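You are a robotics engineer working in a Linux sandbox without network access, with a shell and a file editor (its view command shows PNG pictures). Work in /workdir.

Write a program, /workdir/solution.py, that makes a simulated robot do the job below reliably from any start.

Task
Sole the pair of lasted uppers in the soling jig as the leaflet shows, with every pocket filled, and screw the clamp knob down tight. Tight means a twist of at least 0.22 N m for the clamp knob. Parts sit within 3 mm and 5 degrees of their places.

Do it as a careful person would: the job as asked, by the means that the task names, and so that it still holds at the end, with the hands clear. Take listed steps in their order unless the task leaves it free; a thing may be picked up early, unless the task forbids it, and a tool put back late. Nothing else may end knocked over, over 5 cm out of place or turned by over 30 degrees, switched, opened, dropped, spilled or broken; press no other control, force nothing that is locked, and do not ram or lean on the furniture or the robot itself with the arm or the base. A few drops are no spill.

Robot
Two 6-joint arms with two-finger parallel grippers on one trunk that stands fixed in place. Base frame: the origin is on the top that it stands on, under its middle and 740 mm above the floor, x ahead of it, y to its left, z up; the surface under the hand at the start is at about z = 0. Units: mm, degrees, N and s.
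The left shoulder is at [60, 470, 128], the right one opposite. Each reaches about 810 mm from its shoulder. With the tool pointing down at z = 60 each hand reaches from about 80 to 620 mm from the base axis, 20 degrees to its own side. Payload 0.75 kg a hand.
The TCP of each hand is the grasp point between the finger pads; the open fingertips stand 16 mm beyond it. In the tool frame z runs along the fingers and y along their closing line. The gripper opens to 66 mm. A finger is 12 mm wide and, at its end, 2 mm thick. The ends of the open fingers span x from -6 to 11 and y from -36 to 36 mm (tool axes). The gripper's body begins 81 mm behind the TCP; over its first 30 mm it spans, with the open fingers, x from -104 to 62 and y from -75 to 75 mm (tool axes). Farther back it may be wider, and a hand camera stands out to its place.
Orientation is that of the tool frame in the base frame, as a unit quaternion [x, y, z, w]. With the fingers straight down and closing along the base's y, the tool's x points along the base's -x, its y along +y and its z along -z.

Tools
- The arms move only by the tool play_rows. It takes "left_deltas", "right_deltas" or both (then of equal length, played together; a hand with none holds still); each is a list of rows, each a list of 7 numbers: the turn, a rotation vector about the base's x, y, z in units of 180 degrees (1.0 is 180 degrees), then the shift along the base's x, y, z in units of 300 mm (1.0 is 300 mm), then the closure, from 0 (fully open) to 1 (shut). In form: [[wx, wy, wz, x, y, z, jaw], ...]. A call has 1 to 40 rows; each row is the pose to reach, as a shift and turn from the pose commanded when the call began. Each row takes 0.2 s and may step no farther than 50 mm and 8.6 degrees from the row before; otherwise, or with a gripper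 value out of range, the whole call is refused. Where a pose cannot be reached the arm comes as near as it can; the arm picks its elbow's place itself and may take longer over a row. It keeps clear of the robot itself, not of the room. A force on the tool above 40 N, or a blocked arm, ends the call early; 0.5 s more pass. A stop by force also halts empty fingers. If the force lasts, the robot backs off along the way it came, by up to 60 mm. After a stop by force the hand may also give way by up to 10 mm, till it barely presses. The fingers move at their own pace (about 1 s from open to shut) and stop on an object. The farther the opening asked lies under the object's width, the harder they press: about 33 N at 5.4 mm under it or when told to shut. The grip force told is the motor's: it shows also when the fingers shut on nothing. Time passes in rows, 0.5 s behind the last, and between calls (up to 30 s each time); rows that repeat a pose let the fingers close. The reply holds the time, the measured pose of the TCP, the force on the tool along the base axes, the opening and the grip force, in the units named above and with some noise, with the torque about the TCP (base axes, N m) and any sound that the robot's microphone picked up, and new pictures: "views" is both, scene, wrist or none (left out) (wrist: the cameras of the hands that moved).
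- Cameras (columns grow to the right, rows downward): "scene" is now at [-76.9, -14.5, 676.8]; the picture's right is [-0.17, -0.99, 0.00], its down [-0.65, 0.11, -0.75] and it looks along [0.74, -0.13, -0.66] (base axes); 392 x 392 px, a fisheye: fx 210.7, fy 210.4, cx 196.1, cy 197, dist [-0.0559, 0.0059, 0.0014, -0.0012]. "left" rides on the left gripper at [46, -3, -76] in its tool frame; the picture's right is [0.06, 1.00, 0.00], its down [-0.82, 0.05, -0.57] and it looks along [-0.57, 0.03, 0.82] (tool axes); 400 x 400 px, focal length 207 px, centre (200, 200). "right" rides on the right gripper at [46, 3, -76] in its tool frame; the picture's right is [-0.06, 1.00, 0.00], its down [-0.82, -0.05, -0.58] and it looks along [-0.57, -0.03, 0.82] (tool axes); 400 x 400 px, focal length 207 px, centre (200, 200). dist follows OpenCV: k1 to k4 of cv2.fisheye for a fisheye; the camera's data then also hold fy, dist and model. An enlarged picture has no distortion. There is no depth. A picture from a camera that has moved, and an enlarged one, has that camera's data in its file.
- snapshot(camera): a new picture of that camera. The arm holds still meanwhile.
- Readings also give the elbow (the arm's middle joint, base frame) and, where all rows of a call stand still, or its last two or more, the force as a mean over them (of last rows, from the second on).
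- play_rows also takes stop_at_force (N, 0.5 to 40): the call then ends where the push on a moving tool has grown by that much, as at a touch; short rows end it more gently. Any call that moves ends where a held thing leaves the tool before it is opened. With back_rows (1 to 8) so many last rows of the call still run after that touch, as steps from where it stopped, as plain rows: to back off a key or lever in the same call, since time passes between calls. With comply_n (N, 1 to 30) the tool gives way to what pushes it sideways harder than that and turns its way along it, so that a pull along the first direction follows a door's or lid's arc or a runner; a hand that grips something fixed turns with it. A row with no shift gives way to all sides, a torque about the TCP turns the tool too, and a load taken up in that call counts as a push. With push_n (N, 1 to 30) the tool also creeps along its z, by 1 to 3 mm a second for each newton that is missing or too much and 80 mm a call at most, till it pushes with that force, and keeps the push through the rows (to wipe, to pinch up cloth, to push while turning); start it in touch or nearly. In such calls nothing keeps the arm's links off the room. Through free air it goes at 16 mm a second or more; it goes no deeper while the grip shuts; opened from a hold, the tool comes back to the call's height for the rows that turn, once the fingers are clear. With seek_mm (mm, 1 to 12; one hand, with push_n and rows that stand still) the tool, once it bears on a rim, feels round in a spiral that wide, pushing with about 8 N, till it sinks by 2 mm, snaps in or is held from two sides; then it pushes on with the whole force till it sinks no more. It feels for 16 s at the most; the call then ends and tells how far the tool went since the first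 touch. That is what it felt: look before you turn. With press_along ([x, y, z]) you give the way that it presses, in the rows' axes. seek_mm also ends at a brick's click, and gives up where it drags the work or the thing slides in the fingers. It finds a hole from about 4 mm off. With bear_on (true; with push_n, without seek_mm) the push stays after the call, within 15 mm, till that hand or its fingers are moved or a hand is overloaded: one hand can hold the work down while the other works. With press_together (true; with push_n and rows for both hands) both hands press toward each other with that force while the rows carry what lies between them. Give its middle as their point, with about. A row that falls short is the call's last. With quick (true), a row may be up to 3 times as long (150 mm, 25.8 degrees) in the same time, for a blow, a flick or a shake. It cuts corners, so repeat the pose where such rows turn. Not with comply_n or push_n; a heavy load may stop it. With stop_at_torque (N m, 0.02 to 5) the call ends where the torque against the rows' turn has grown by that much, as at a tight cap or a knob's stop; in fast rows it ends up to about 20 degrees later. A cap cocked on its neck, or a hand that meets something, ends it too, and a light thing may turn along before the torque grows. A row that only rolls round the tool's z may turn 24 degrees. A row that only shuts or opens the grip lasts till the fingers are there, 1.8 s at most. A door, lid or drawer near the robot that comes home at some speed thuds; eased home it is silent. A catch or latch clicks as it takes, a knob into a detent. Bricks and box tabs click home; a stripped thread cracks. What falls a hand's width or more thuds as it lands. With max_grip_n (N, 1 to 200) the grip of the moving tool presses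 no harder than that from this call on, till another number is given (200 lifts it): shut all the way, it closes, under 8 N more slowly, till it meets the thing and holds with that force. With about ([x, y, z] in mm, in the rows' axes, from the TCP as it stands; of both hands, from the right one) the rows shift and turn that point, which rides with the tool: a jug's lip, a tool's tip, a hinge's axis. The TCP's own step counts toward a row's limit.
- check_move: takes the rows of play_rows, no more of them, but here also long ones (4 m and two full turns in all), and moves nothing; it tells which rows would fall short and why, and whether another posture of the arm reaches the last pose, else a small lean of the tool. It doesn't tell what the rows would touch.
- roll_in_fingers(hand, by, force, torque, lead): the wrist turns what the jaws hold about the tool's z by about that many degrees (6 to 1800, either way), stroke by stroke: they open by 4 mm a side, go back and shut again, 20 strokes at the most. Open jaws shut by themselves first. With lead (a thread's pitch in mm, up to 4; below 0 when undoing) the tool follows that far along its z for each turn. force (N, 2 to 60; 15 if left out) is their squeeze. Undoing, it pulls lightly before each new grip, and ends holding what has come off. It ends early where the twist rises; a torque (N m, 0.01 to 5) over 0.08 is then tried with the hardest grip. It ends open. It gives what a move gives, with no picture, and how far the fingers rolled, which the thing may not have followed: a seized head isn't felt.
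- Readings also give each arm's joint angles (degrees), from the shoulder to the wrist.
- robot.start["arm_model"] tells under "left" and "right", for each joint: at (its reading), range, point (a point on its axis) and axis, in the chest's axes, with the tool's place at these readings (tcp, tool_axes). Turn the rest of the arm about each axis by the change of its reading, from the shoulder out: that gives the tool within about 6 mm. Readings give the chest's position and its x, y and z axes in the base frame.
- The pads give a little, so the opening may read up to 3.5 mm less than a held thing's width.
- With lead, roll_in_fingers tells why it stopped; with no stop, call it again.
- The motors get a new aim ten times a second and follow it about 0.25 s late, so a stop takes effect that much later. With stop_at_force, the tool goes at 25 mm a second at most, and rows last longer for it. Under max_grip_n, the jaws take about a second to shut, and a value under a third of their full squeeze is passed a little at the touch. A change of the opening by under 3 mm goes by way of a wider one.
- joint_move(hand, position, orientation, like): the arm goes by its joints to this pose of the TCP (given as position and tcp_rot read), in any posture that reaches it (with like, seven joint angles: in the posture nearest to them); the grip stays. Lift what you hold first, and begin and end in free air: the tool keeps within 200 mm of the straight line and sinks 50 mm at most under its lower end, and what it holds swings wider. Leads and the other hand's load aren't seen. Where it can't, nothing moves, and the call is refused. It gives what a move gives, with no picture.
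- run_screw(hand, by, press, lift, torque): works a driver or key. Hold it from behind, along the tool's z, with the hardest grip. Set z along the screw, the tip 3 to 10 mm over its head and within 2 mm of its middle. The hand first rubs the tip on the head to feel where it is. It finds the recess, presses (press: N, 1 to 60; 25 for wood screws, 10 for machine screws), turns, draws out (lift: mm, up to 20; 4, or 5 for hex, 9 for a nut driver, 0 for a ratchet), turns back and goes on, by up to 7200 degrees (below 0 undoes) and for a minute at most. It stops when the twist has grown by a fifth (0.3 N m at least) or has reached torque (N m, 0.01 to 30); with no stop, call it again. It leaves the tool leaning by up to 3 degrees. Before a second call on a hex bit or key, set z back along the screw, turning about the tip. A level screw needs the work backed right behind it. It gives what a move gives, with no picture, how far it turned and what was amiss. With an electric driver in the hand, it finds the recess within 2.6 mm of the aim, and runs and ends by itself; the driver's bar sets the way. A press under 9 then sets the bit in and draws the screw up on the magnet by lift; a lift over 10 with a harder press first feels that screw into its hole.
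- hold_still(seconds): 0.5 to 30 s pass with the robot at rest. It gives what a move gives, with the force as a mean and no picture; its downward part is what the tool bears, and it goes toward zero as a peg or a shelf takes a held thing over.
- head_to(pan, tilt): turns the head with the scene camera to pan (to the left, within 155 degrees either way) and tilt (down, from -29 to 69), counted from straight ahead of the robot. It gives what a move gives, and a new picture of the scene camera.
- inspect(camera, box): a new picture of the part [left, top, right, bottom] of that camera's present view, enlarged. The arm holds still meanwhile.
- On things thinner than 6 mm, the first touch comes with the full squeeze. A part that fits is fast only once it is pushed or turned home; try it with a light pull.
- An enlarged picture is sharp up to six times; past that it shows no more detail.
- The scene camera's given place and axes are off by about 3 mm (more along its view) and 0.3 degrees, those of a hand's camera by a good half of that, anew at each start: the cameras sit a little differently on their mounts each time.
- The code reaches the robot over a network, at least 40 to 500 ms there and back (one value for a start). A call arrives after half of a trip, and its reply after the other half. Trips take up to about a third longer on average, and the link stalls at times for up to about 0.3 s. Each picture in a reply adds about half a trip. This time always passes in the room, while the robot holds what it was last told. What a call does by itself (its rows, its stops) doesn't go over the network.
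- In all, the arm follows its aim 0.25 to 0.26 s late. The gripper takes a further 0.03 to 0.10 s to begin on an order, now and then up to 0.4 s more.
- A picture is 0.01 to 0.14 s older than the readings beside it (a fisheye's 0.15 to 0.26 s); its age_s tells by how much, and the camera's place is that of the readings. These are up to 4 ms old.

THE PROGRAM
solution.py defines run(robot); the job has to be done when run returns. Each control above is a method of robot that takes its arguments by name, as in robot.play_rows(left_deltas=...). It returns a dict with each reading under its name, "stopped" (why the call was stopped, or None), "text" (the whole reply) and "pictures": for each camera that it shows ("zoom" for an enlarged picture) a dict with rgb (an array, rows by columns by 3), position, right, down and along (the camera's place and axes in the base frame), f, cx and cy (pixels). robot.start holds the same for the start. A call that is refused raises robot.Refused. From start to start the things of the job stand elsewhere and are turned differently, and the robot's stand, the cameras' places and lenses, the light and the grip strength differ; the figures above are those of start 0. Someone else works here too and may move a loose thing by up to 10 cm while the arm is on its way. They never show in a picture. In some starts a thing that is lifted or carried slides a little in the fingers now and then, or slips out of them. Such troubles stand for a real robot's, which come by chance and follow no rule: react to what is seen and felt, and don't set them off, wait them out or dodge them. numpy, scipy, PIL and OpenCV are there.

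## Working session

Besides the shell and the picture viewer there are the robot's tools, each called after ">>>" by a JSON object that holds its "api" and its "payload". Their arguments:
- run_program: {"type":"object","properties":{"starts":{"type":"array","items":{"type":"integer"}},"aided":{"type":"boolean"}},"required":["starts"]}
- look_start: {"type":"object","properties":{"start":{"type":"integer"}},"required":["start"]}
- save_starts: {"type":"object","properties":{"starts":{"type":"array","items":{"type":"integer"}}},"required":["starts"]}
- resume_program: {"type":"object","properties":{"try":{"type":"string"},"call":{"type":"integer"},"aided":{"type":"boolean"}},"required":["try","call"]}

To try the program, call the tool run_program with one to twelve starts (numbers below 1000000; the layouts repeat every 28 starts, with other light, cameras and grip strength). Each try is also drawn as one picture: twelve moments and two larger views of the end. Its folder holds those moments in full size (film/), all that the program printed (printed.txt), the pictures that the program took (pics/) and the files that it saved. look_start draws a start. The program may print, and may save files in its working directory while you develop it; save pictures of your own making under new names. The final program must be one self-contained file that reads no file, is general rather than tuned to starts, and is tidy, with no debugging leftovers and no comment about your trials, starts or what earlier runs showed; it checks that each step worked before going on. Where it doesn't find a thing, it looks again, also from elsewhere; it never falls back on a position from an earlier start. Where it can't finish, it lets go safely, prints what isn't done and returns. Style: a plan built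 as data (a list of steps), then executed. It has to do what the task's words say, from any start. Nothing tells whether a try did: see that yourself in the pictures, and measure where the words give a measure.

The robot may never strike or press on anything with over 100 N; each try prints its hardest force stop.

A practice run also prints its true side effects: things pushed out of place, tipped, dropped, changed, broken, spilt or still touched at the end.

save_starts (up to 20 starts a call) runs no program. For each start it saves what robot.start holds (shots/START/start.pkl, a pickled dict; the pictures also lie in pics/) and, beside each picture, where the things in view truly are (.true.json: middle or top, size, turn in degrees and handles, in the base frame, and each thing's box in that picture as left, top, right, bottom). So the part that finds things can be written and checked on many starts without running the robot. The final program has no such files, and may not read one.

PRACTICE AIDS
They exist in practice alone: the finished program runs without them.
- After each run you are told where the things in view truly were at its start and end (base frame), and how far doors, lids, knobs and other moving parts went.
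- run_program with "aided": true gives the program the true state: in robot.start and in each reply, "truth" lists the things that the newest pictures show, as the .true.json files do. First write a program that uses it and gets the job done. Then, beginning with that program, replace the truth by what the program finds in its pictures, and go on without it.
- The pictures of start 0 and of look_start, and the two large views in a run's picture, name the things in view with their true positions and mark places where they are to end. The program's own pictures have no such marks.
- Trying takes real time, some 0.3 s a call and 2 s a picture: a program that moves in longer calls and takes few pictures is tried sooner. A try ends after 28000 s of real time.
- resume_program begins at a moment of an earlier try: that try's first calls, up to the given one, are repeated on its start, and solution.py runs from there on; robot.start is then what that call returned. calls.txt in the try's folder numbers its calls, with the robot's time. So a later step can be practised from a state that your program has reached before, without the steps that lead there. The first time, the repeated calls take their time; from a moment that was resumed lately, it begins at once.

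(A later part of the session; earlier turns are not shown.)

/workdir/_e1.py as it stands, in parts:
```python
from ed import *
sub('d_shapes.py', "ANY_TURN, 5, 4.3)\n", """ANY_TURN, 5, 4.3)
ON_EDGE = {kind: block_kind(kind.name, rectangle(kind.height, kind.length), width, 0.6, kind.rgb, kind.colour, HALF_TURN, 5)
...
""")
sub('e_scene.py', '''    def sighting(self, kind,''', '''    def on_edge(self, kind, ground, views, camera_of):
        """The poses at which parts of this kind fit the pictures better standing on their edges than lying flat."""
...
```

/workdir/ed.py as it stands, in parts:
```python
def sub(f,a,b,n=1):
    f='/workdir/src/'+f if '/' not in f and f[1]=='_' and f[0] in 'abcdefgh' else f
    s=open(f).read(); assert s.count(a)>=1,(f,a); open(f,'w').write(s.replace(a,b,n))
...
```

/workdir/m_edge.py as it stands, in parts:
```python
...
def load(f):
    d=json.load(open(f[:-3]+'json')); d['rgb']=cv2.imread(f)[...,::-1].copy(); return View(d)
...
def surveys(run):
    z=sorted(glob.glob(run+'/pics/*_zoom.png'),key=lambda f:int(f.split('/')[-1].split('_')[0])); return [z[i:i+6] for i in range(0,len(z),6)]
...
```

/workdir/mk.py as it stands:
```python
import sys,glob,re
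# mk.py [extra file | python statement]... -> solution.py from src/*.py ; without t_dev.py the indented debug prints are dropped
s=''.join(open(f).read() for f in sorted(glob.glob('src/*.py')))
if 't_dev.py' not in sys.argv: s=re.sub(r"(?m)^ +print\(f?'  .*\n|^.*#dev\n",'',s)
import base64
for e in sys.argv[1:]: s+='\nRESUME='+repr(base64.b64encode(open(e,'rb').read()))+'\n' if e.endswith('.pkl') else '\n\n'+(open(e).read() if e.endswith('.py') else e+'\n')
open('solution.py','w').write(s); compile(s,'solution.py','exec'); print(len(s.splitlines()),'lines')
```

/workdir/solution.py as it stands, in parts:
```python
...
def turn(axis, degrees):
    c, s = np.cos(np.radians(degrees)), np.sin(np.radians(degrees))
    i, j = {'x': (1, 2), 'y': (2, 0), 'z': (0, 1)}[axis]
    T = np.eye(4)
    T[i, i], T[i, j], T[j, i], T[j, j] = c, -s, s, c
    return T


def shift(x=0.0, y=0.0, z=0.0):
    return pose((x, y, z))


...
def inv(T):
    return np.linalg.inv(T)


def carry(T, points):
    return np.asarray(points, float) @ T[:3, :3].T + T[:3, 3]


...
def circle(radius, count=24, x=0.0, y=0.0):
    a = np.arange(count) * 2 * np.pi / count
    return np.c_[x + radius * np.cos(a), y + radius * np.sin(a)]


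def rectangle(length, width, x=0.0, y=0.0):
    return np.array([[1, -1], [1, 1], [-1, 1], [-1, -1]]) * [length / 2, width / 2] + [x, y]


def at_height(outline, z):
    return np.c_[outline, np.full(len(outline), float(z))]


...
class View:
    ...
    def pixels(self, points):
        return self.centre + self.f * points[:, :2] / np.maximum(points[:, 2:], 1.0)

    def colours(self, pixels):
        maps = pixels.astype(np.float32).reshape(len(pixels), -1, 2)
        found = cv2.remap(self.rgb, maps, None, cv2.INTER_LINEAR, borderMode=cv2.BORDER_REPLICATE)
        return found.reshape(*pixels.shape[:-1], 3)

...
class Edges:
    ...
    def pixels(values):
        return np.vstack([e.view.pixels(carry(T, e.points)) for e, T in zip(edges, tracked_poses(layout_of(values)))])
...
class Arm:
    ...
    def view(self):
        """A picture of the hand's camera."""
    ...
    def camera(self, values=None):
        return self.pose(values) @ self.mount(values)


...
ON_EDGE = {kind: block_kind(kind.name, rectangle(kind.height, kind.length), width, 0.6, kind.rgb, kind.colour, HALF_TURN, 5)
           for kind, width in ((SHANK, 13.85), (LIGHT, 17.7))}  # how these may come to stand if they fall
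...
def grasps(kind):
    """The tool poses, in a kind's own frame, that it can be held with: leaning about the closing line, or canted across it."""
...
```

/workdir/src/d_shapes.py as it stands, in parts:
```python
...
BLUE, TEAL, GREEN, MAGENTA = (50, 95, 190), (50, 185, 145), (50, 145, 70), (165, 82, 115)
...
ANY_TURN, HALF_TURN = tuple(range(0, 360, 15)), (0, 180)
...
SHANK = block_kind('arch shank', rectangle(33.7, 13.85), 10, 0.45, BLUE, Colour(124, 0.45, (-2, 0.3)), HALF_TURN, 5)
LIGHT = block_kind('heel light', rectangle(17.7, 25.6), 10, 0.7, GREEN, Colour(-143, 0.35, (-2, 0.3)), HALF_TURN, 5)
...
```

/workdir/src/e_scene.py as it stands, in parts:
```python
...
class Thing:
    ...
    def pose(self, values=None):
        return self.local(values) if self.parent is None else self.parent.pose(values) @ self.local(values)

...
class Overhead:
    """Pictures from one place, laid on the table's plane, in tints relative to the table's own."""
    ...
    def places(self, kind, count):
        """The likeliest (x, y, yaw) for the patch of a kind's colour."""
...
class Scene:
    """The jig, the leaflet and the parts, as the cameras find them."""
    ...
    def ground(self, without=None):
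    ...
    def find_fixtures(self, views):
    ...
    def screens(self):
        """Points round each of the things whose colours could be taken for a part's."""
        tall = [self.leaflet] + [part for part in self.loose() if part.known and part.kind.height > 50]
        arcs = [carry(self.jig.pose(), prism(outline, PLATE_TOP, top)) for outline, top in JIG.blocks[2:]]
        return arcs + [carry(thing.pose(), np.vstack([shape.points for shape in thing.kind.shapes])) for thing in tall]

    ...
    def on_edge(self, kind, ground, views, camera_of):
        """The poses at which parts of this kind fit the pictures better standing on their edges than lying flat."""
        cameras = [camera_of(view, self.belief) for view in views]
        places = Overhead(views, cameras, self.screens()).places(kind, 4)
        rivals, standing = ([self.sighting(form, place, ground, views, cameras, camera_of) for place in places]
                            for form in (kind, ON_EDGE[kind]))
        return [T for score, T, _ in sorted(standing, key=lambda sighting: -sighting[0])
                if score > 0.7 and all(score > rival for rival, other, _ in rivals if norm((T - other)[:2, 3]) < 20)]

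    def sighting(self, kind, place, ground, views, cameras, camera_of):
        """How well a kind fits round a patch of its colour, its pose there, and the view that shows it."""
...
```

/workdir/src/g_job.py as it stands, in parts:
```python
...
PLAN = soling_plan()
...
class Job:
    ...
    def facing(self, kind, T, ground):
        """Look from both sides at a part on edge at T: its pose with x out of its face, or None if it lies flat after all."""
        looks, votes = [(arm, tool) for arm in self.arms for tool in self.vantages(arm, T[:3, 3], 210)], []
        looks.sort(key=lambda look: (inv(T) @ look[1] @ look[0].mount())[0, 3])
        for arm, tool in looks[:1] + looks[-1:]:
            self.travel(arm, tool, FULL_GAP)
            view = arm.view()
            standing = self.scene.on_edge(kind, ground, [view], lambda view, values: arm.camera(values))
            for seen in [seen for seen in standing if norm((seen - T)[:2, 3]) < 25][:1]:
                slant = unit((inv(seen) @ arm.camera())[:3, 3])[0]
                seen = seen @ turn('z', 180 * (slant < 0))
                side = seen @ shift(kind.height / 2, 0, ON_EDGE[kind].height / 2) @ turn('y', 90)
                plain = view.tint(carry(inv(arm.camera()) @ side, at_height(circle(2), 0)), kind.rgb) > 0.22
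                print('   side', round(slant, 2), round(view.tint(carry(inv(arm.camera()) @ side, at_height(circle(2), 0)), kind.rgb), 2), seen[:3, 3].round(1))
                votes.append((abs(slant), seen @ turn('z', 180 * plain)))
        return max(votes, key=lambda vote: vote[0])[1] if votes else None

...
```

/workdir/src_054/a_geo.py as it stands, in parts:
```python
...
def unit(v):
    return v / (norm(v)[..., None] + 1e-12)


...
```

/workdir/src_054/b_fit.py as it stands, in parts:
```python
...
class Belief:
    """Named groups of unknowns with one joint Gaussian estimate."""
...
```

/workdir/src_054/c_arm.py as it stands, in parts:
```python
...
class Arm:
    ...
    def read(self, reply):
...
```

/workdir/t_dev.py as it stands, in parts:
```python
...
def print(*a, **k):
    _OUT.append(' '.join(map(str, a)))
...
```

>>> {"api": "run_program", "payload": {"starts": [103,1,2,3,4,5,6,7,8,9], "aided": true}}

```text
start 103: the program crashed; ended at 0 s after 0 calls; force stops 0; side effects: none; picture: runs/055_start103/film.png
truly, at the start (base frame, mm): left outsole middle [451.0, 165.0, 5.0], turned -7.0 degrees; left midsole middle [617.0, 295.0, 11.0], turned 20.0 degrees; lasted left upper middle [442.0, 443.0, 41.0], turned 98.0 degrees; cushion pad middle [303.0, 169.0, 5.0], turned -71.0 degrees; cushion pad middle [172.0, 68.0, 5.0], turned 0.0 degrees; heel light middle [236.0, -1.0, 5.0], turned 30.0 degrees; arch shank middle [340.0, 467.0, 5.0], turned -133.0 degrees; press cap middle [93.0, 179.0, 9.0], turned 110.0 degrees; right outsole middle [436.0, -215.0, 5.0], turned 0.0 degrees; right midsole middle [660.0, -447.0, 11.0], turned 74.0 degrees; lasted right upper middle [447.0, -321.0, 41.0], turned 8.0 degrees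; cushion pad middle [435.0, -154.0, 5.0], turned 133.0 degrees; cushion pad middle [207.0, -259.0, 5.0], turned 52.0 degrees; arch shank middle [367.0, -157.0, 5.0], turned -17.0 degrees; press cap middle [258.0, -322.0, 9.0], turned -101.0 degrees; press bar middle [508.0, -523.0, 6.0], turned -131.0 degrees
truly, at the end (base frame, mm): left outsole middle [451.0, 165.0, 5.0], turned -7.0 degrees; left midsole middle [617.0, 295.0, 11.0], turned 20.0 degrees; lasted left upper middle [442.0, 443.0, 41.0], turned 98.0 degrees; cushion pad middle [303.0, 169.0, 5.0], turned -71.0 degrees; cushion pad middle [172.0, 68.0, 5.0], turned 0.0 degrees; heel light middle [236.0, -1.0, 5.0], turned 30.0 degrees; arch shank middle [340.0, 467.0, 5.0], turned -133.0 degrees; press cap middle [93.0, 179.0, 9.0], turned 110.0 degrees; right outsole middle [436.0, -215.0, 5.0], turned 0.0 degrees; right midsole middle [660.0, -447.0, 11.0], turned 74.0 degrees; lasted right upper middle [447.0, -321.0, 41.0], turned 8.0 degrees; cushion pad middle [435.0, -154.0, 5.0], turned 133.0 degrees; cushion pad middle [207.0, -259.0, 5.0], turned 52.0 degrees; arch shank middle [367.0, -157.0, 5.0], turned -17.0 degrees; press cap middle [258.0, -322.0, 9.0], turned -101.0 degrees; press bar middle [508.0, -523.0, 6.0], turned -131.0 degrees
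Traceback (most recent call last):
  File "solution.py", line 929, in <module>
    ON_EDGE = {kind: block_kind(kind.name, rectangle(kind.height, kind.length), width, 0.6, kind.rgb, kind.colour, HALF_TURN, 5)
                     ~~~~~~~~~~^^^^^^^^^^^^^^^^^^^^^^^^^^^^^^^^^^^^^^^^^^^^^^^^^^^^^^^^^^^^^^^^^^^^^^^^^^^^^^^^^^^^^^^^^^^^^^^^^
  File "solution.py", line 901, in block_kind
    shape = Shape(0.3).piece(body, look_of(*rgb) if rgb else DARK).solid(body)
                                                    ^^^
ValueError: The truth value of an array with more than one element is ambiguous. Use a.any() or a.all()

start 1: the program crashed; ended at 0 s after 0 calls; force stops 0; side effects: none; picture: runs/055_start1/film.png
truly, at the start (base frame, mm): left outsole middle [437.0, 174.0, 5.0], turned 0.0 degrees; left midsole middle [450.0, 265.0, 11.0], turned 6.0 degrees; lasted left upper middle [526.0, 411.0, 41.0], turned -76.0 degrees; cushion pad middle [509.0, 118.0, 5.0], turned 97.0 degrees; heel light middle [199.0, 309.0, 5.0], turned -7.0 degrees; arch shank middle [328.0, 321.0, 5.0], turned 180.0 degrees; press cap middle [162.0, 135.0, 9.0], turned 4.0 degrees; right outsole middle [375.0, -211.0, 5.0], turned -16.0 degrees; right midsole middle [455.0, -340.0, 11.0], turned -9.0 degrees; lasted right upper middle [383.0, -440.0, 41.0], turned 10.0 degrees; cushion pad middle [298.0, -350.0, 5.0], turned -120.0 degrees; cushion pad middle [327.0, -309.0, 5.0], turned -79.0 degrees; heel light middle [150.0, -381.0, 5.0], turned 67.0 degrees; arch shank middle [695.0, -295.0, 5.0], turned -70.0 degrees; press cap middle [296.0, 254.0, 9.0], turned -125.0 degrees; press bar middle [560.0, -499.0, 6.0], turned -175.0 degrees
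truly, at the end (base frame, mm): left outsole middle [437.0, 174.0, 5.0], turned 0.0 degrees; left midsole middle [450.0, 265.0, 11.0], turned 6.0 degrees; lasted left upper middle [526.0, 411.0, 41.0], turned -76.0 degrees; cushion pad middle [509.0, 118.0, 5.0], turned 97.0 degrees; heel light middle [199.0, 309.0, 5.0], turned -7.0 degrees; arch shank middle [328.0, 321.0, 5.0], turned 180.0 degrees; press cap middle [162.0, 135.0, 9.0], turned 4.0 degrees; right outsole middle [375.0, -211.0, 5.0], turned -16.0 degrees; right midsole middle [455.0, -340.0, 11.0], turned -9.0 degrees; lasted right upper middle [383.0, -440.0, 41.0], turned 10.0 degrees; cushion pad middle [298.0, -350.0, 5.0], turned -120.0 degrees; cushion pad middle [327.0, -309.0, 5.0], turned -79.0 degrees; heel light middle [150.0, -381.0, 5.0], turned 67.0 degrees; arch shank middle [695.0, -295.0, 5.0], turned -70.0 degrees; press cap middle [296.0, 254.0, 9.0], turned -125.0 degrees; press bar middle [560.0, -499.0, 6.0], turned -175.0 degrees
Traceback (most recent call last):
  File "solution.py", line 929, in <module>
    ON_EDGE = {kind: block_kind(kind.name, rectangle(kind.height, kind.length), width, 0.6, kind.rgb, kind.colour, HALF_TURN, 5)
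                     ~~~~~~~~~~^^^^^^^^^^^^^^^^^^^^^^^^^^^^^^^^^^^^^^^^^^^^^^^^^^^^^^^^^^^^^^^^^^^^^^^^^^^^^^^^^^^^^^^^^^^^^^^^^
  File "solution.py", line 901, in block_kind
    shape = Shape(0.3).piece(body, look_of(*rgb) if rgb else DARK).solid(body)
                                                    ^^^
ValueError: The truth value of an array with more than one element is ambiguous. Use a.any() or a.all()

start 2: the program crashed; ended at 0 s after 0 calls; force stops 0; side effects: none; picture: runs/055_start2/film.png
truly, at the start (base frame, mm): left outsole middle [357.0, 174.0, 5.0], turned -10.0 degrees; left midsole middle [524.0, 284.0, 11.0], turned -8.0 degrees; lasted left upper middle [535.0, 419.0, 41.0], turned 123.0 degrees; cushion pad middle [183.0, 222.0, 5.0], turned -51.0 degrees; cushion pad middle [391.0, 409.0, 5.0], turned 59.0 degrees; heel light middle [196.0, 339.0, 5.0], turned -18.0 degrees; arch shank middle [316.0, 310.0, 5.0], turned 154.0 degrees; press cap middle [133.0, 100.0, 9.0], turned 84.0 degrees; right outsole middle [437.0, -202.0, 5.0], turned 7.0 degrees; right midsole middle [620.0, -347.0, 11.0], turned -136.0 degrees; lasted right upper middle [448.0, -307.0, 41.0], turned -173.0 degrees; cushion pad middle [280.0, 24.0, 5.0], turned 161.0 degrees; cushion pad middle [246.0, -314.0, 5.0], turned -111.0 degrees; arch shank middle [311.0, -249.0, 5.0], turned -56.0 degrees; press cap middle [213.0, 115.0, 9.0], turned 135.0 degrees; press bar middle [436.0, -510.0, 6.0], turned -11.0 degrees
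truly, at the end (base frame, mm): left outsole middle [357.0, 174.0, 5.0], turned -10.0 degrees; left midsole middle [524.0, 284.0, 11.0], turned -8.0 degrees; lasted left upper middle [535.0, 419.0, 41.0], turned 123.0 degrees; cushion pad middle [183.0, 222.0, 5.0], turned -51.0 degrees; cushion pad middle [391.0, 409.0, 5.0], turned 59.0 degrees; heel light middle [196.0, 339.0, 5.0], turned -18.0 degrees; arch shank middle [316.0, 310.0, 5.0], turned 154.0 degrees; press cap middle [133.0, 100.0, 9.0], turned 84.0 degrees; right outsole middle [437.0, -202.0, 5.0], turned 7.0 degrees; right midsole middle [620.0, -347.0, 11.0], turned -136.0 degrees; lasted right upper middle [448.0, -307.0, 41.0], turned -173.0 degrees; cushion pad middle [280.0, 24.0, 5.0], turned 161.0 degrees; cushion pad middle [246.0, -314.0, 5.0], turned -111.0 degrees; arch shank middle [311.0, -249.0, 5.0], turned -56.0 degrees; press cap middle [213.0, 115.0, 9.0], turned 135.0 degrees; press bar middle [436.0, -510.0, 6.0], turned -11.0 degrees
Traceback (most recent call last):
  File "solution.py", line 929, in <module>
    ON_EDGE = {kind: block_kind(kind.name, rectangle(kind.height, kind.length), width, 0.6, kind.rgb, kind.colour, HALF_TURN, 5)
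                     ~~~~~~~~~~^^^^^^^^^^^^^^^^^^^^^^^^^^^^^^^^^^^^^^^^^^^^^^^^^^^^^^^^^^^^^^^^^^^^^^^^^^^^^^^^^^^^^^^^^^^^^^^^^
  File "solution.py", line 901, in block_kind
    shape = Shape(0.3).piece(body, look_of(*rgb) if rgb else DARK).solid(body)
                                                    ^^^
ValueError: The truth value of an array with more than one element is ambiguous. Use a.any() or a.all()

start 3: the program crashed; ended at 0 s after 0 calls; force stops 0; side effects: none; picture: runs/055_start3/film.png
truly, at the start (base frame, mm): left outsole middle [418.0, 160.0, 5.0], turned 174.0 degrees; left midsole middle [552.0, 296.0, 11.0], turned 150.0 degrees; lasted left upper middle [437.0, 443.0, 41.0], turned -11.0 degrees; cushion pad middle [185.0, 79.0, 5.0], turned 48.0 degrees; cushion pad middle [259.0, 430.0, 5.0], turned -128.0 degrees; heel light middle [275.0, 129.0, 5.0], turned 158.0 degrees; arch shank middle [252.0, 13.0, 5.0], turned -132.0 degrees; press cap middle [329.0, 248.0, 9.0], turned -133.0 degrees; right outsole middle [361.0, -235.0, 5.0], turned 22.0 degrees; right midsole middle [505.0, -372.0, 11.0], turned 2.0 degrees; lasted right upper middle [89.0, -291.0, 41.0], turned 177.0 degrees; cushion pad middle [491.0, -218.0, 5.0], turned -96.0 degrees; cushion pad middle [187.0, -129.0, 5.0], turned 74.0 degrees; heel light middle [284.0, -455.0, 5.0], turned 89.0 degrees; press cap middle [371.0, -411.0, 9.0], turned -28.0 degrees; press bar middle [662.0, -330.0, 6.0], turned -89.0 degrees
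truly, at the end (base frame, mm): left outsole middle [418.0, 160.0, 5.0], turned 174.0 degrees; left midsole middle [552.0, 296.0, 11.0], turned 150.0 degrees; lasted left upper middle [437.0, 443.0, 41.0], turned -11.0 degrees; cushion pad middle [185.0, 79.0, 5.0], turned 48.0 degrees; cushion pad middle [259.0, 430.0, 5.0], turned -128.0 degrees; heel light middle [275.0, 129.0, 5.0], turned 158.0 degrees; arch shank middle [252.0, 13.0, 5.0], turned -132.0 degrees; press cap middle [329.0, 248.0, 9.0], turned -133.0 degrees; right outsole middle [361.0, -235.0, 5.0], turned 22.0 degrees; right midsole middle [505.0, -372.0, 11.0], turned 2.0 degrees; lasted right upper middle [89.0, -291.0, 41.0], turned 177.0 degrees; cushion pad middle [491.0, -218.0, 5.0], turned -96.0 degrees; cushion pad middle [187.0, -129.0, 5.0], turned 74.0 degrees; heel light middle [284.0, -455.0, 5.0], turned 89.0 degrees; press cap middle [371.0, -411.0, 9.0], turned -28.0 degrees; press bar middle [662.0, -330.0, 6.0], turned -89.0 degrees
Traceback (most recent call last):
  File "solution.py", line 929, in <module>
    ON_EDGE = {kind: block_kind(kind.name, rectangle(kind.height, kind.length), width, 0.6, kind.rgb, kind.colour, HALF_TURN, 5)
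                     ~~~~~~~~~~^^^^^^^^^^^^^^^^^^^^^^^^^^^^^^^^^^^^^^^^^^^^^^^^^^^^^^^^^^^^^^^^^^^^^^^^^^^^^^^^^^^^^^^^^^^^^^^^^
  File "solution.py", line 901, in block_kind
    shape = Shape(0.3).piece(body, look_of(*rgb) if rgb else DARK).solid(body)
                                                    ^^^
ValueError: The truth value of an array with more than one element is ambiguous. Use a.any() or a.all()

start 4: the program crashed; ended at 0 s after 0 calls; force stops 0; side effects: none; picture: runs/055_start4/film.png
truly, at the start (base frame, mm): left outsole middle [305.0, 215.0, 5.0], turned 3.0 degrees; left midsole middle [518.0, 320.0, 11.0], turned 7.0 degrees; lasted left upper middle [441.0, 485.0, 41.0], turned 55.0 degrees; cushion pad middle [271.0, 333.0, 5.0], turned 1.0 degrees; cushion pad middle [206.0, 151.0, 5.0], turned 17.0 degrees; heel light middle [206.0, 419.0, 5.0], turned -94.0 degrees; arch shank middle [260.0, 398.0, 5.0], turned 26.0 degrees; press cap middle [192.0, -54.0, 9.0], turned 90.0 degrees; right outsole middle [345.0, -178.0, 5.0], turned 0.0 degrees; right midsole middle [361.0, -289.0, 11.0], turned 5.0 degrees; lasted right upper middle [315.0, -445.0, 41.0], turned -66.0 degrees; cushion pad middle [194.0, 1.0, 5.0], turned -75.0 degrees; cushion pad middle [348.0, -115.0, 5.0], turned 154.0 degrees; press cap middle [215.0, -140.0, 9.0], turned -149.0 degrees; press bar middle [609.0, -279.0, 6.0], turned 89.0 degrees; clamp knob middle [130.0, 339.0, 9.0], turned -82.0 degrees
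truly, at the end (base frame, mm): left outsole middle [305.0, 215.0, 5.0], turned 3.0 degrees; left midsole middle [518.0, 320.0, 11.0], turned 7.0 degrees; lasted left upper middle [441.0, 485.0, 41.0], turned 55.0 degrees; cushion pad middle [271.0, 333.0, 5.0], turned 1.0 degrees; cushion pad middle [206.0, 151.0, 5.0], turned 17.0 degrees; heel light middle [206.0, 419.0, 5.0], turned -94.0 degrees; arch shank middle [260.0, 398.0, 5.0], turned 26.0 degrees; press cap middle [192.0, -54.0, 9.0], turned 90.0 degrees; right outsole middle [345.0, -178.0, 5.0], turned 0.0 degrees; right midsole middle [361.0, -289.0, 11.0], turned 5.0 degrees; lasted right upper middle [315.0, -445.0, 41.0], turned -66.0 degrees; cushion pad middle [194.0, 1.0, 5.0], turned -75.0 degrees; cushion pad middle [348.0, -115.0, 5.0], turned 154.0 degrees; press cap middle [215.0, -140.0, 9.0], turned -149.0 degrees; press bar middle [609.0, -279.0, 6.0], turned 89.0 degrees; clamp knob middle [130.0, 339.0, 9.0], turned -82.0 degrees
Traceback (most recent call last):
  File "solution.py", line 929, in <module>
    ON_EDGE = {kind: block_kind(kind.name, rectangle(kind.height, kind.length), width, 0.6, kind.rgb, kind.colour, HALF_TURN, 5)
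                     ~~~~~~~~~~^^^^^^^^^^^^^^^^^^^^^^^^^^^^^^^^^^^^^^^^^^^^^^^^^^^^^^^^^^^^^^^^^^^^^^^^^^^^^^^^^^^^^^^^^^^^^^^^^
  File "solution.py", line 901, in block_kind
    shape = Shape(0.3).piece(body, look_of(*rgb) if rgb else DARK).solid(body)
                                                    ^^^
ValueError: The truth value of an array with more than one element is ambiguous. Use a.any() or a.all()

start 5: the program crashed; ended at 0 s after 0 calls; force stops 0; side effects: none; picture: runs/055_start5/film.png
truly, at the start (base frame, mm): left outsole middle [432.0, 189.0, 5.0], turned 2.0 degrees; left midsole middle [448.0, 334.0, 11.0], turned -3.0 degrees; lasted left upper middle [502.0, 467.0, 41.0], turned 148.0 degrees; cushion pad middle [273.0, -79.0, 5.0], turned 105.0 degrees; cushion pad middle [296.0, 247.0, 5.0], turned 27.0 degrees; cushion pad middle [321.0, 157.0, 5.0], turned -59.0 degrees; heel light middle [266.0, 137.0, 5.0], turned 117.0 degrees; arch shank middle [352.0, 399.0, 5.0], turned 174.0 degrees; press cap middle [267.0, 345.0, 9.0], turned 155.0 degrees; right outsole middle [412.0, -210.0, 5.0], turned -178.0 degrees; right midsole middle [574.0, -318.0, 11.0], turned 17.0 degrees; lasted right upper middle [423.0, -505.0, 41.0], turned -45.0 degrees; cushion pad middle [251.0, -137.0, 5.0], turned 81.0 degrees; cushion pad middle [224.0, -242.0, 5.0], turned -35.0 degrees; heel light middle [179.0, -344.0, 5.0], turned 28.0 degrees; press cap middle [155.0, -60.0, 9.0], turned -33.0 degrees
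truly, at the end (base frame, mm): left outsole middle [432.0, 189.0, 5.0], turned 2.0 degrees; left midsole middle [448.0, 334.0, 11.0], turned -3.0 degrees; lasted left upper middle [502.0, 467.0, 41.0], turned 148.0 degrees; cushion pad middle [273.0, -79.0, 5.0], turned 105.0 degrees; cushion pad middle [296.0, 247.0, 5.0], turned 27.0 degrees; cushion pad middle [321.0, 157.0, 5.0], turned -59.0 degrees; heel light middle [266.0, 137.0, 5.0], turned 117.0 degrees; arch shank middle [352.0, 399.0, 5.0], turned 174.0 degrees; press cap middle [267.0, 345.0, 9.0], turned 155.0 degrees; right outsole middle [412.0, -210.0, 5.0], turned -178.0 degrees; right midsole middle [574.0, -318.0, 11.0], turned 17.0 degrees; lasted right upper middle [423.0, -505.0, 41.0], turned -45.0 degrees; cushion pad middle [251.0, -137.0, 5.0], turned 81.0 degrees; cushion pad middle [224.0, -242.0, 5.0], turned -35.0 degrees; heel light middle [179.0, -344.0, 5.0], turned 28.0 degrees; press cap middle [155.0, -60.0, 9.0], turned -33.0 degrees
Traceback (most recent call last):
  File "solution.py", line 929, in <module>
    ON_EDGE = {kind: block_kind(kind.name, rectangle(kind.height, kind.length), width, 0.6, kind.rgb, kind.colour, HALF_TURN, 5)
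                     ~~~~~~~~~~^^^^^^^^^^^^^^^^^^^^^^^^^^^^^^^^^^^^^^^^^^^^^^^^^^^^^^^^^^^^^^^^^^^^^^^^^^^^^^^^^^^^^^^^^^^^^^^^^
  File "solution.py", line 901, in block_kind
    shape = Shape(0.3).piece(body, look_of(*rgb) if rgb else DARK).solid(body)
                                                    ^^^
ValueError: The truth value of an array with more than one element is ambiguous. Use a.any() or a.all()

start 6: the program crashed; ended at 0 s after 0 calls; force stops 0; side effects: none; picture: runs/055_start6/film.png
truly, at the start (base frame, mm): left outsole middle [442.0, 165.0, 5.0], turned 6.0 degrees; left midsole middle [569.0, 321.0, 11.0], turned -75.0 degrees; lasted left upper middle [279.0, 453.0, 41.0], turned 140.0 degrees; cushion pad middle [477.0, 242.0, 5.0], turned 165.0 degrees; cushion pad middle [250.0, -2.0, 5.0], turned -168.0 degrees; cushion pad middle [405.0, 242.0, 5.0], turned 37.0 degrees; heel light middle [364.0, 275.0, 5.0], turned -159.0 degrees; arch shank middle [423.0, 484.0, 5.0], turned -24.0 degrees; press cap middle [231.0, 272.0, 9.0], turned 103.0 degrees; right outsole middle [431.0, -220.0, 5.0], turned -6.0 degrees; right midsole middle [444.0, -309.0, 11.0], turned -1.0 degrees; lasted right upper middle [482.0, -509.0, 41.0], turned 35.0 degrees; cushion pad middle [348.0, -400.0, 5.0], turned 130.0 degrees; heel light middle [230.0, -456.0, 5.0], turned -170.0 degrees; arch shank middle [169.0, -336.0, 5.0], turned -163.0 degrees; press cap middle [296.0, -303.0, 9.0], turned -65.0 degrees
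truly, at the end (base frame, mm): left outsole middle [442.0, 165.0, 5.0], turned 6.0 degrees; left midsole middle [569.0, 321.0, 11.0], turned -75.0 degrees; lasted left upper middle [279.0, 453.0, 41.0], turned 140.0 degrees; cushion pad middle [477.0, 242.0, 5.0], turned 165.0 degrees; cushion pad middle [250.0, -2.0, 5.0], turned -168.0 degrees; cushion pad middle [405.0, 242.0, 5.0], turned 37.0 degrees; heel light middle [364.0, 275.0, 5.0], turned -159.0 degrees; arch shank middle [423.0, 484.0, 5.0], turned -24.0 degrees; press cap middle [231.0, 272.0, 9.0], turned 103.0 degrees; right outsole middle [431.0, -220.0, 5.0], turned -6.0 degrees; right midsole middle [444.0, -309.0, 11.0], turned -1.0 degrees; lasted right upper middle [482.0, -509.0, 41.0], turned 35.0 degrees; cushion pad middle [348.0, -400.0, 5.0], turned 130.0 degrees; heel light middle [230.0, -456.0, 5.0], turned -170.0 degrees; arch shank middle [169.0, -336.0, 5.0], turned -163.0 degrees; press cap middle [296.0, -303.0, 9.0], turned -65.0 degrees
Traceback (most recent call last):
  File "solution.py", line 929, in <module>
    ON_EDGE = {kind: block_kind(kind.name, rectangle(kind.height, kind.length), width, 0.6, kind.rgb, kind.colour, HALF_TURN, 5)
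                     ~~~~~~~~~~^^^^^^^^^^^^^^^^^^^^^^^^^^^^^^^^^^^^^^^^^^^^^^^^^^^^^^^^^^^^^^^^^^^^^^^^^^^^^^^^^^^^^^^^^^^^^^^^^
  File "solution.py", line 901, in block_kind
    shape = Shape(0.3).piece(body, look_of(*rgb) if rgb else DARK).solid(body)
                                                    ^^^
ValueError: The truth value of an array with more than one element is ambiguous. Use a.any() or a.all()

start 7: the program crashed; ended at 0 s after 0 calls; force stops 0; side effects: none; picture: runs/055_start7/film.png
truly, at the start (base frame, mm): left outsole middle [328.0, 239.0, 5.0], turned 172.0 degrees; left midsole middle [397.0, 326.0, 11.0], turned 0.0 degrees; lasted left upper middle [497.0, 429.0, 41.0], turned 18.0 degrees; cushion pad middle [210.0, 105.0, 5.0], turned 90.0 degrees; cushion pad middle [285.0, 346.0, 5.0], turned 100.0 degrees; cushion pad middle [203.0, -27.0, 5.0], turned -102.0 degrees; heel light middle [335.0, 522.0, 5.0], turned 79.0 degrees; arch shank middle [131.0, 188.0, 5.0], turned -92.0 degrees; press cap middle [148.0, 302.0, 9.0], turned -154.0 degrees; right outsole middle [367.0, -194.0, 5.0], turned -2.0 degrees; right midsole middle [390.0, -280.0, 11.0], turned -2.0 degrees; lasted right upper middle [204.0, -416.0, 41.0], turned 159.0 degrees; cushion pad middle [258.0, -258.0, 5.0], turned 48.0 degrees; cushion pad middle [325.0, -120.0, 5.0], turned -119.0 degrees; heel light middle [365.0, -385.0, 5.0], turned -163.0 degrees; press cap middle [221.0, -172.0, 9.0], turned -164.0 degrees
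truly, at the end (base frame, mm): left outsole middle [328.0, 239.0, 5.0], turned 172.0 degrees; left midsole middle [397.0, 326.0, 11.0], turned 0.0 degrees; lasted left upper middle [497.0, 429.0, 41.0], turned 18.0 degrees; cushion pad middle [210.0, 105.0, 5.0], turned 90.0 degrees; cushion pad middle [285.0, 346.0, 5.0], turned 100.0 degrees; cushion pad middle [203.0, -27.0, 5.0], turned -102.0 degrees; heel light middle [335.0, 522.0, 5.0], turned 79.0 degrees; arch shank middle [131.0, 188.0, 5.0], turned -92.0 degrees; press cap middle [148.0, 302.0, 9.0], turned -154.0 degrees; right outsole middle [367.0, -194.0, 5.0], turned -2.0 degrees; right midsole middle [390.0, -280.0, 11.0], turned -2.0 degrees; lasted right upper middle [204.0, -416.0, 41.0], turned 159.0 degrees; cushion pad middle [258.0, -258.0, 5.0], turned 48.0 degrees; cushion pad middle [325.0, -120.0, 5.0], turned -119.0 degrees; heel light middle [365.0, -385.0, 5.0], turned -163.0 degrees; press cap middle [221.0, -172.0, 9.0], turned -164.0 degrees
Traceback (most recent call last):
  File "solution.py", line 929, in <module>
    ON_EDGE = {kind: block_kind(kind.name, rectangle(kind.height, kind.length), width, 0.6, kind.rgb, kind.colour, HALF_TURN, 5)
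                     ~~~~~~~~~~^^^^^^^^^^^^^^^^^^^^^^^^^^^^^^^^^^^^^^^^^^^^^^^^^^^^^^^^^^^^^^^^^^^^^^^^^^^^^^^^^^^^^^^^^^^^^^^^^
  File "solution.py", line 901, in block_kind
    shape = Shape(0.3).piece(body, look_of(*rgb) if rgb else DARK).solid(body)
                                                    ^^^
ValueError: The truth value of an array with more than one element is ambiguous. Use a.any() or a.all()

start 8: the program crashed; ended at 0 s after 0 calls; force stops 0; side effects: none; picture: runs/055_start8/film.png
truly, at the start (base frame, mm): left outsole middle [427.0, 170.0, 5.0], turned 1.0 degrees; left midsole middle [550.0, 259.0, 11.0], turned -2.0 degrees; lasted left upper middle [478.0, 364.0, 41.0], turned -11.0 degrees; cushion pad middle [218.0, 266.0, 5.0], turned 71.0 degrees; cushion pad middle [294.0, 477.0, 5.0], turned 60.0 degrees; heel light middle [398.0, 445.0, 5.0], turned -96.0 degrees; arch shank middle [134.0, 279.0, 5.0], turned -172.0 degrees; press cap middle [156.0, 83.0, 9.0], turned -51.0 degrees; right outsole middle [432.0, -242.0, 5.0], turned -5.0 degrees; right midsole middle [511.0, -452.0, 11.0], turned -90.0 degrees; lasted right upper middle [274.0, -463.0, 41.0], turned -66.0 degrees; cushion pad middle [237.0, -160.0, 5.0], turned -33.0 degrees; cushion pad middle [207.0, -261.0, 5.0], turned 78.0 degrees; cushion pad middle [283.0, -194.0, 5.0], turned 123.0 degrees; arch shank middle [263.0, -85.0, 5.0], turned -27.0 degrees; press cap middle [262.0, 115.0, 9.0], turned 176.0 degrees
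truly, at the end (base frame, mm): left outsole middle [427.0, 170.0, 5.0], turned 1.0 degrees; left midsole middle [550.0, 259.0, 11.0], turned -2.0 degrees; lasted left upper middle [478.0, 364.0, 41.0], turned -11.0 degrees; cushion pad middle [218.0, 266.0, 5.0], turned 71.0 degrees; cushion pad middle [294.0, 477.0, 5.0], turned 60.0 degrees; heel light middle [398.0, 445.0, 5.0], turned -96.0 degrees; arch shank middle [134.0, 279.0, 5.0], turned -172.0 degrees; press cap middle [156.0, 83.0, 9.0], turned -51.0 degrees; right outsole middle [432.0, -242.0, 5.0], turned -5.0 degrees; right midsole middle [511.0, -452.0, 11.0], turned -90.0 degrees; lasted right upper middle [274.0, -463.0, 41.0], turned -66.0 degrees; cushion pad middle [237.0, -160.0, 5.0], turned -33.0 degrees; cushion pad middle [207.0, -261.0, 5.0], turned 78.0 degrees; cushion pad middle [283.0, -194.0, 5.0], turned 123.0 degrees; arch shank middle [263.0, -85.0, 5.0], turned -27.0 degrees; press cap middle [262.0, 115.0, 9.0], turned 176.0 degrees
Traceback (most recent call last):
  File "solution.py", line 929, in <module>
    ON_EDGE = {kind: block_kind(kind.name, rectangle(kind.height, kind.length), width, 0.6, kind.rgb, kind.colour, HALF_TURN, 5)
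                     ~~~~~~~~~~^^^^^^^^^^^^^^^^^^^^^^^^^^^^^^^^^^^^^^^^^^^^^^^^^^^^^^^^^^^^^^^^^^^^^^^^^^^^^^^^^^^^^^^^^^^^^^^^^
  File "solution.py", line 901, in block_kind
    shape = Shape(0.3).piece(body, look_of(*rgb) if rgb else DARK).solid(body)
                                                    ^^^
ValueError: The truth value of an array with more than one element is ambiguous. Use a.any() or a.all()

start 9: the program crashed; ended at 0 s after 0 calls; force stops 0; side effects: none; picture: runs/055_start9/film.png
truly, at the start (base frame, mm): left outsole middle [441.0, 173.0, 5.0], turned 7.0 degrees; left midsole middle [447.0, 291.0, 11.0], turned 0.0 degrees; cushion pad middle [585.0, 256.0, 5.0], turned -87.0 degrees; cushion pad middle [250.0, 56.0, 5.0], turned 102.0 degrees; cushion pad middle [241.0, 125.0, 5.0], turned 23.0 degrees; heel light middle [181.0, 334.0, 5.0], turned -146.0 degrees; press cap middle [112.0, 167.0, 9.0], turned -66.0 degrees; right outsole middle [449.0, -197.0, 5.0], turned 3.0 degrees; right midsole middle [486.0, -371.0, 11.0], turned 89.0 degrees; lasted right upper middle [288.0, -469.0, 41.0], turned -57.0 degrees; cushion pad middle [452.0, -259.0, 5.0], turned -180.0 degrees; cushion pad middle [229.0, -270.0, 5.0], turned 179.0 degrees; heel light middle [347.0, -323.0, 5.0], turned -93.0 degrees; press cap middle [295.0, -302.0, 9.0], turned 98.0 degrees; press bar middle [612.0, -371.0, 6.0], turned -105.0 degrees; clamp knob middle [258.0, -136.0, 9.0], turned 174.0 degrees
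truly, at the end (base frame, mm): left outsole middle [441.0, 173.0, 5.0], turned 7.0 degrees; left midsole middle [447.0, 291.0, 11.0], turned 0.0 degrees; cushion pad middle [585.0, 256.0, 5.0], turned -87.0 degrees; cushion pad middle [250.0, 56.0, 5.0], turned 102.0 degrees; cushion pad middle [241.0, 125.0, 5.0], turned 23.0 degrees; heel light middle [181.0, 334.0, 5.0], turned -146.0 degrees; press cap middle [112.0, 167.0, 9.0], turned -66.0 degrees; right outsole middle [449.0, -197.0, 5.0], turned 3.0 degrees; right midsole middle [486.0, -371.0, 11.0], turned 89.0 degrees; lasted right upper middle [288.0, -469.0, 41.0], turned -57.0 degrees; cushion pad middle [452.0, -259.0, 5.0], turned -180.0 degrees; cushion pad middle [229.0, -270.0, 5.0], turned 179.0 degrees; heel light middle [347.0, -323.0, 5.0], turned -93.0 degrees; press cap middle [295.0, -302.0, 9.0], turned 98.0 degrees; press bar middle [612.0, -371.0, 6.0], turned -105.0 degrees; clamp knob middle [258.0, -136.0, 9.0], turned 174.0 degrees
Traceback (most recent call last):
  File "solution.py", line 929, in <module>
    ON_EDGE = {kind: block_kind(kind.name, rectangle(kind.height, kind.length), width, 0.6, kind.rgb, kind.colour, HALF_TURN, 5)
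                     ~~~~~~~~~~^^^^^^^^^^^^^^^^^^^^^^^^^^^^^^^^^^^^^^^^^^^^^^^^^^^^^^^^^^^^^^^^^^^^^^^^^^^^^^^^^^^^^^^^^^^^^^^^^
  File "solution.py", line 901, in block_kind
    shape = Shape(0.3).piece(body, look_of(*rgb) if rgb else DARK).solid(body)
                                                    ^^^
ValueError: The truth value of an array with more than one element is ambiguous. Use a.any() or a.all()
```

```bash
cd /workdir && python - <<'EOF'
from ed import *
sub('d_shapes.py', "width, 0.6, kind.rgb, kind.colour, HALF_TURN, 5)\n           for kind, width in ((SHANK, 13.85), (LIGHT, 17.7))}", "width, 0.6, rgb, kind.colour, HALF_TURN, 5)\n           for kind, width, rgb in ((SHANK, 13.85, BLUE), (LIGHT, 17.7, GREEN))}")
EOF
python mk.py; cat > m_edge2.py <<'EOF'
exec(open('m_edge.py').read().split("def one")[0])
run='runs/054_start103'; S=surveys(run)
sc=Scene(None,Belief(),[s.kind for s in PLAN if s.kind]); sc.find_fixtures([load(f) for f in S[0]]); g=sc.ground()
print('head',[T[:3,3].round() for T in sc.on_edge(LIGHT,g,[load(f) for f in S[1]],sc.head_camera)])
for n in ('242_left','244_left','173_left','175_left','126_left','150_right'):
    v=load(f'{run}/pics/{n}.png'); print(n,[[T[:3,3].round() for T in sc.on_edge(k,g,[v],lambda v,_:v.given)] for k in (LIGHT,SHANK)])
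v=load(f'{run}/pics/175_left.png')
for px in ((205,147),(198,133),(207,117)):
    c=v.rgb[px[1],px[0]]; print(c, c@unit(LIGHT.rgb-LIGHT.rgb.mean())/(c.mean()+10))
v=load(f'{run}/pics/242_left.png')
for px in ((207,113),(208,116),(202,115)):
    c=v.rgb[px[1],px[0]]; print(c, c@unit(LIGHT.rgb-LIGHT.rgb.mean())/(c.mean()+10))
v=load(f'{run}/pics/194_right.png')
for lim in (99,2.8):
    Scene.COARSEST=lim; print(lim,[(round(m,2),T[:2,3].round()) for pl in Overhead([v],[v.given],sc.screens()).places(LIGHT,4) for m,T,_ in [sc.sighting(LIGHT,pl,g,[v],[v.given],lambda v,_:v.given)]])
EOF
time python m_edge2.py && python mk.py t_dev.py x_edge.py
```

```text
2050 lines
head [array([343., 102.,  12.]), array([343., 102.,  12.])]
242_left [[], [array([431.,  36.,  12.]), array([431.,  36.,  12.]), array([431.,  36.,  12.])]]
244_left [[], []]
173_left [[], [array([435.,  47.,  12.])]]
175_left [[], []]
126_left [[], []]
150_right [[], []]
[163. 162. 162.] -0.003140506433899371
[44. 92. 58.] 0.4657885540020327
[14. 25. 14.] 0.3180943106748259
[63. 72. 60.] 0.10636030200571135
[61. 69. 57.] 0.10279920618189256
[ 55. 144.  85.] 0.6061116506424873
99 [(np.float64(0.31), array([381., 567.])), (np.float64(0.68), array([415., 638.])), (np.float64(0.41), array([375., 625.])), (np.float64(0.46), array([345., 630.]))]
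2.8 [(0.0, array([379., 567.])), (0.0, array([420., 634.])), (0.0, array([383., 617.])), (0.0, array([339., 630.]))]
2207 lines
real	0m11.957s
user	0m13.295s
sys	0m0.500s
```

```bash
cd /workdir && python - <<'EOF'
from ed import *
s=open('src/g_job.py').read()
a,b=s.index("                side = seen @ shift(kind.height / 2"),s.index("                votes.append(")
s=s[:a]+'''                side = inv(arm.camera()) @ seen @ shift(kind.height / 2, 0, ON_EDGE[kind].height / 2) @ turn('y', 90)
                middle, corners = (np.median(view.colours(view.pixels(carry(side, at_height(outline, 0))))[:, 0]) + 5
                                   for outline in (circle(2), rectangle(10, 18)))
                plain = middle < 1.3 * corners  # a light's face has a pale lens in the middle
                print('   side', round(slant, 2), middle, corners, seen[:3, 3].round(1))
'''+s[b:]
open('src/g_job.py','w').write(s)
sub('e_scene.py', "        return [T for score, T, _ in sorted(standing", "        rivals += [(1.0, part.pose(), None) for part in self.parts if part.done and part.kind is kind]\n        return [T for score, T, _ in sorted(standing")
EOF
python mk.py t_dev.py x_edge.py && python -c "
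exec(open('solution.py').read()); print(rectangle(10,18), len([g for g in grasps(ON_EDGE[LIGHT]) if g.width>24 and abs(g.tool[2,1])<0.01]))"
```

```text
2210 lines
```

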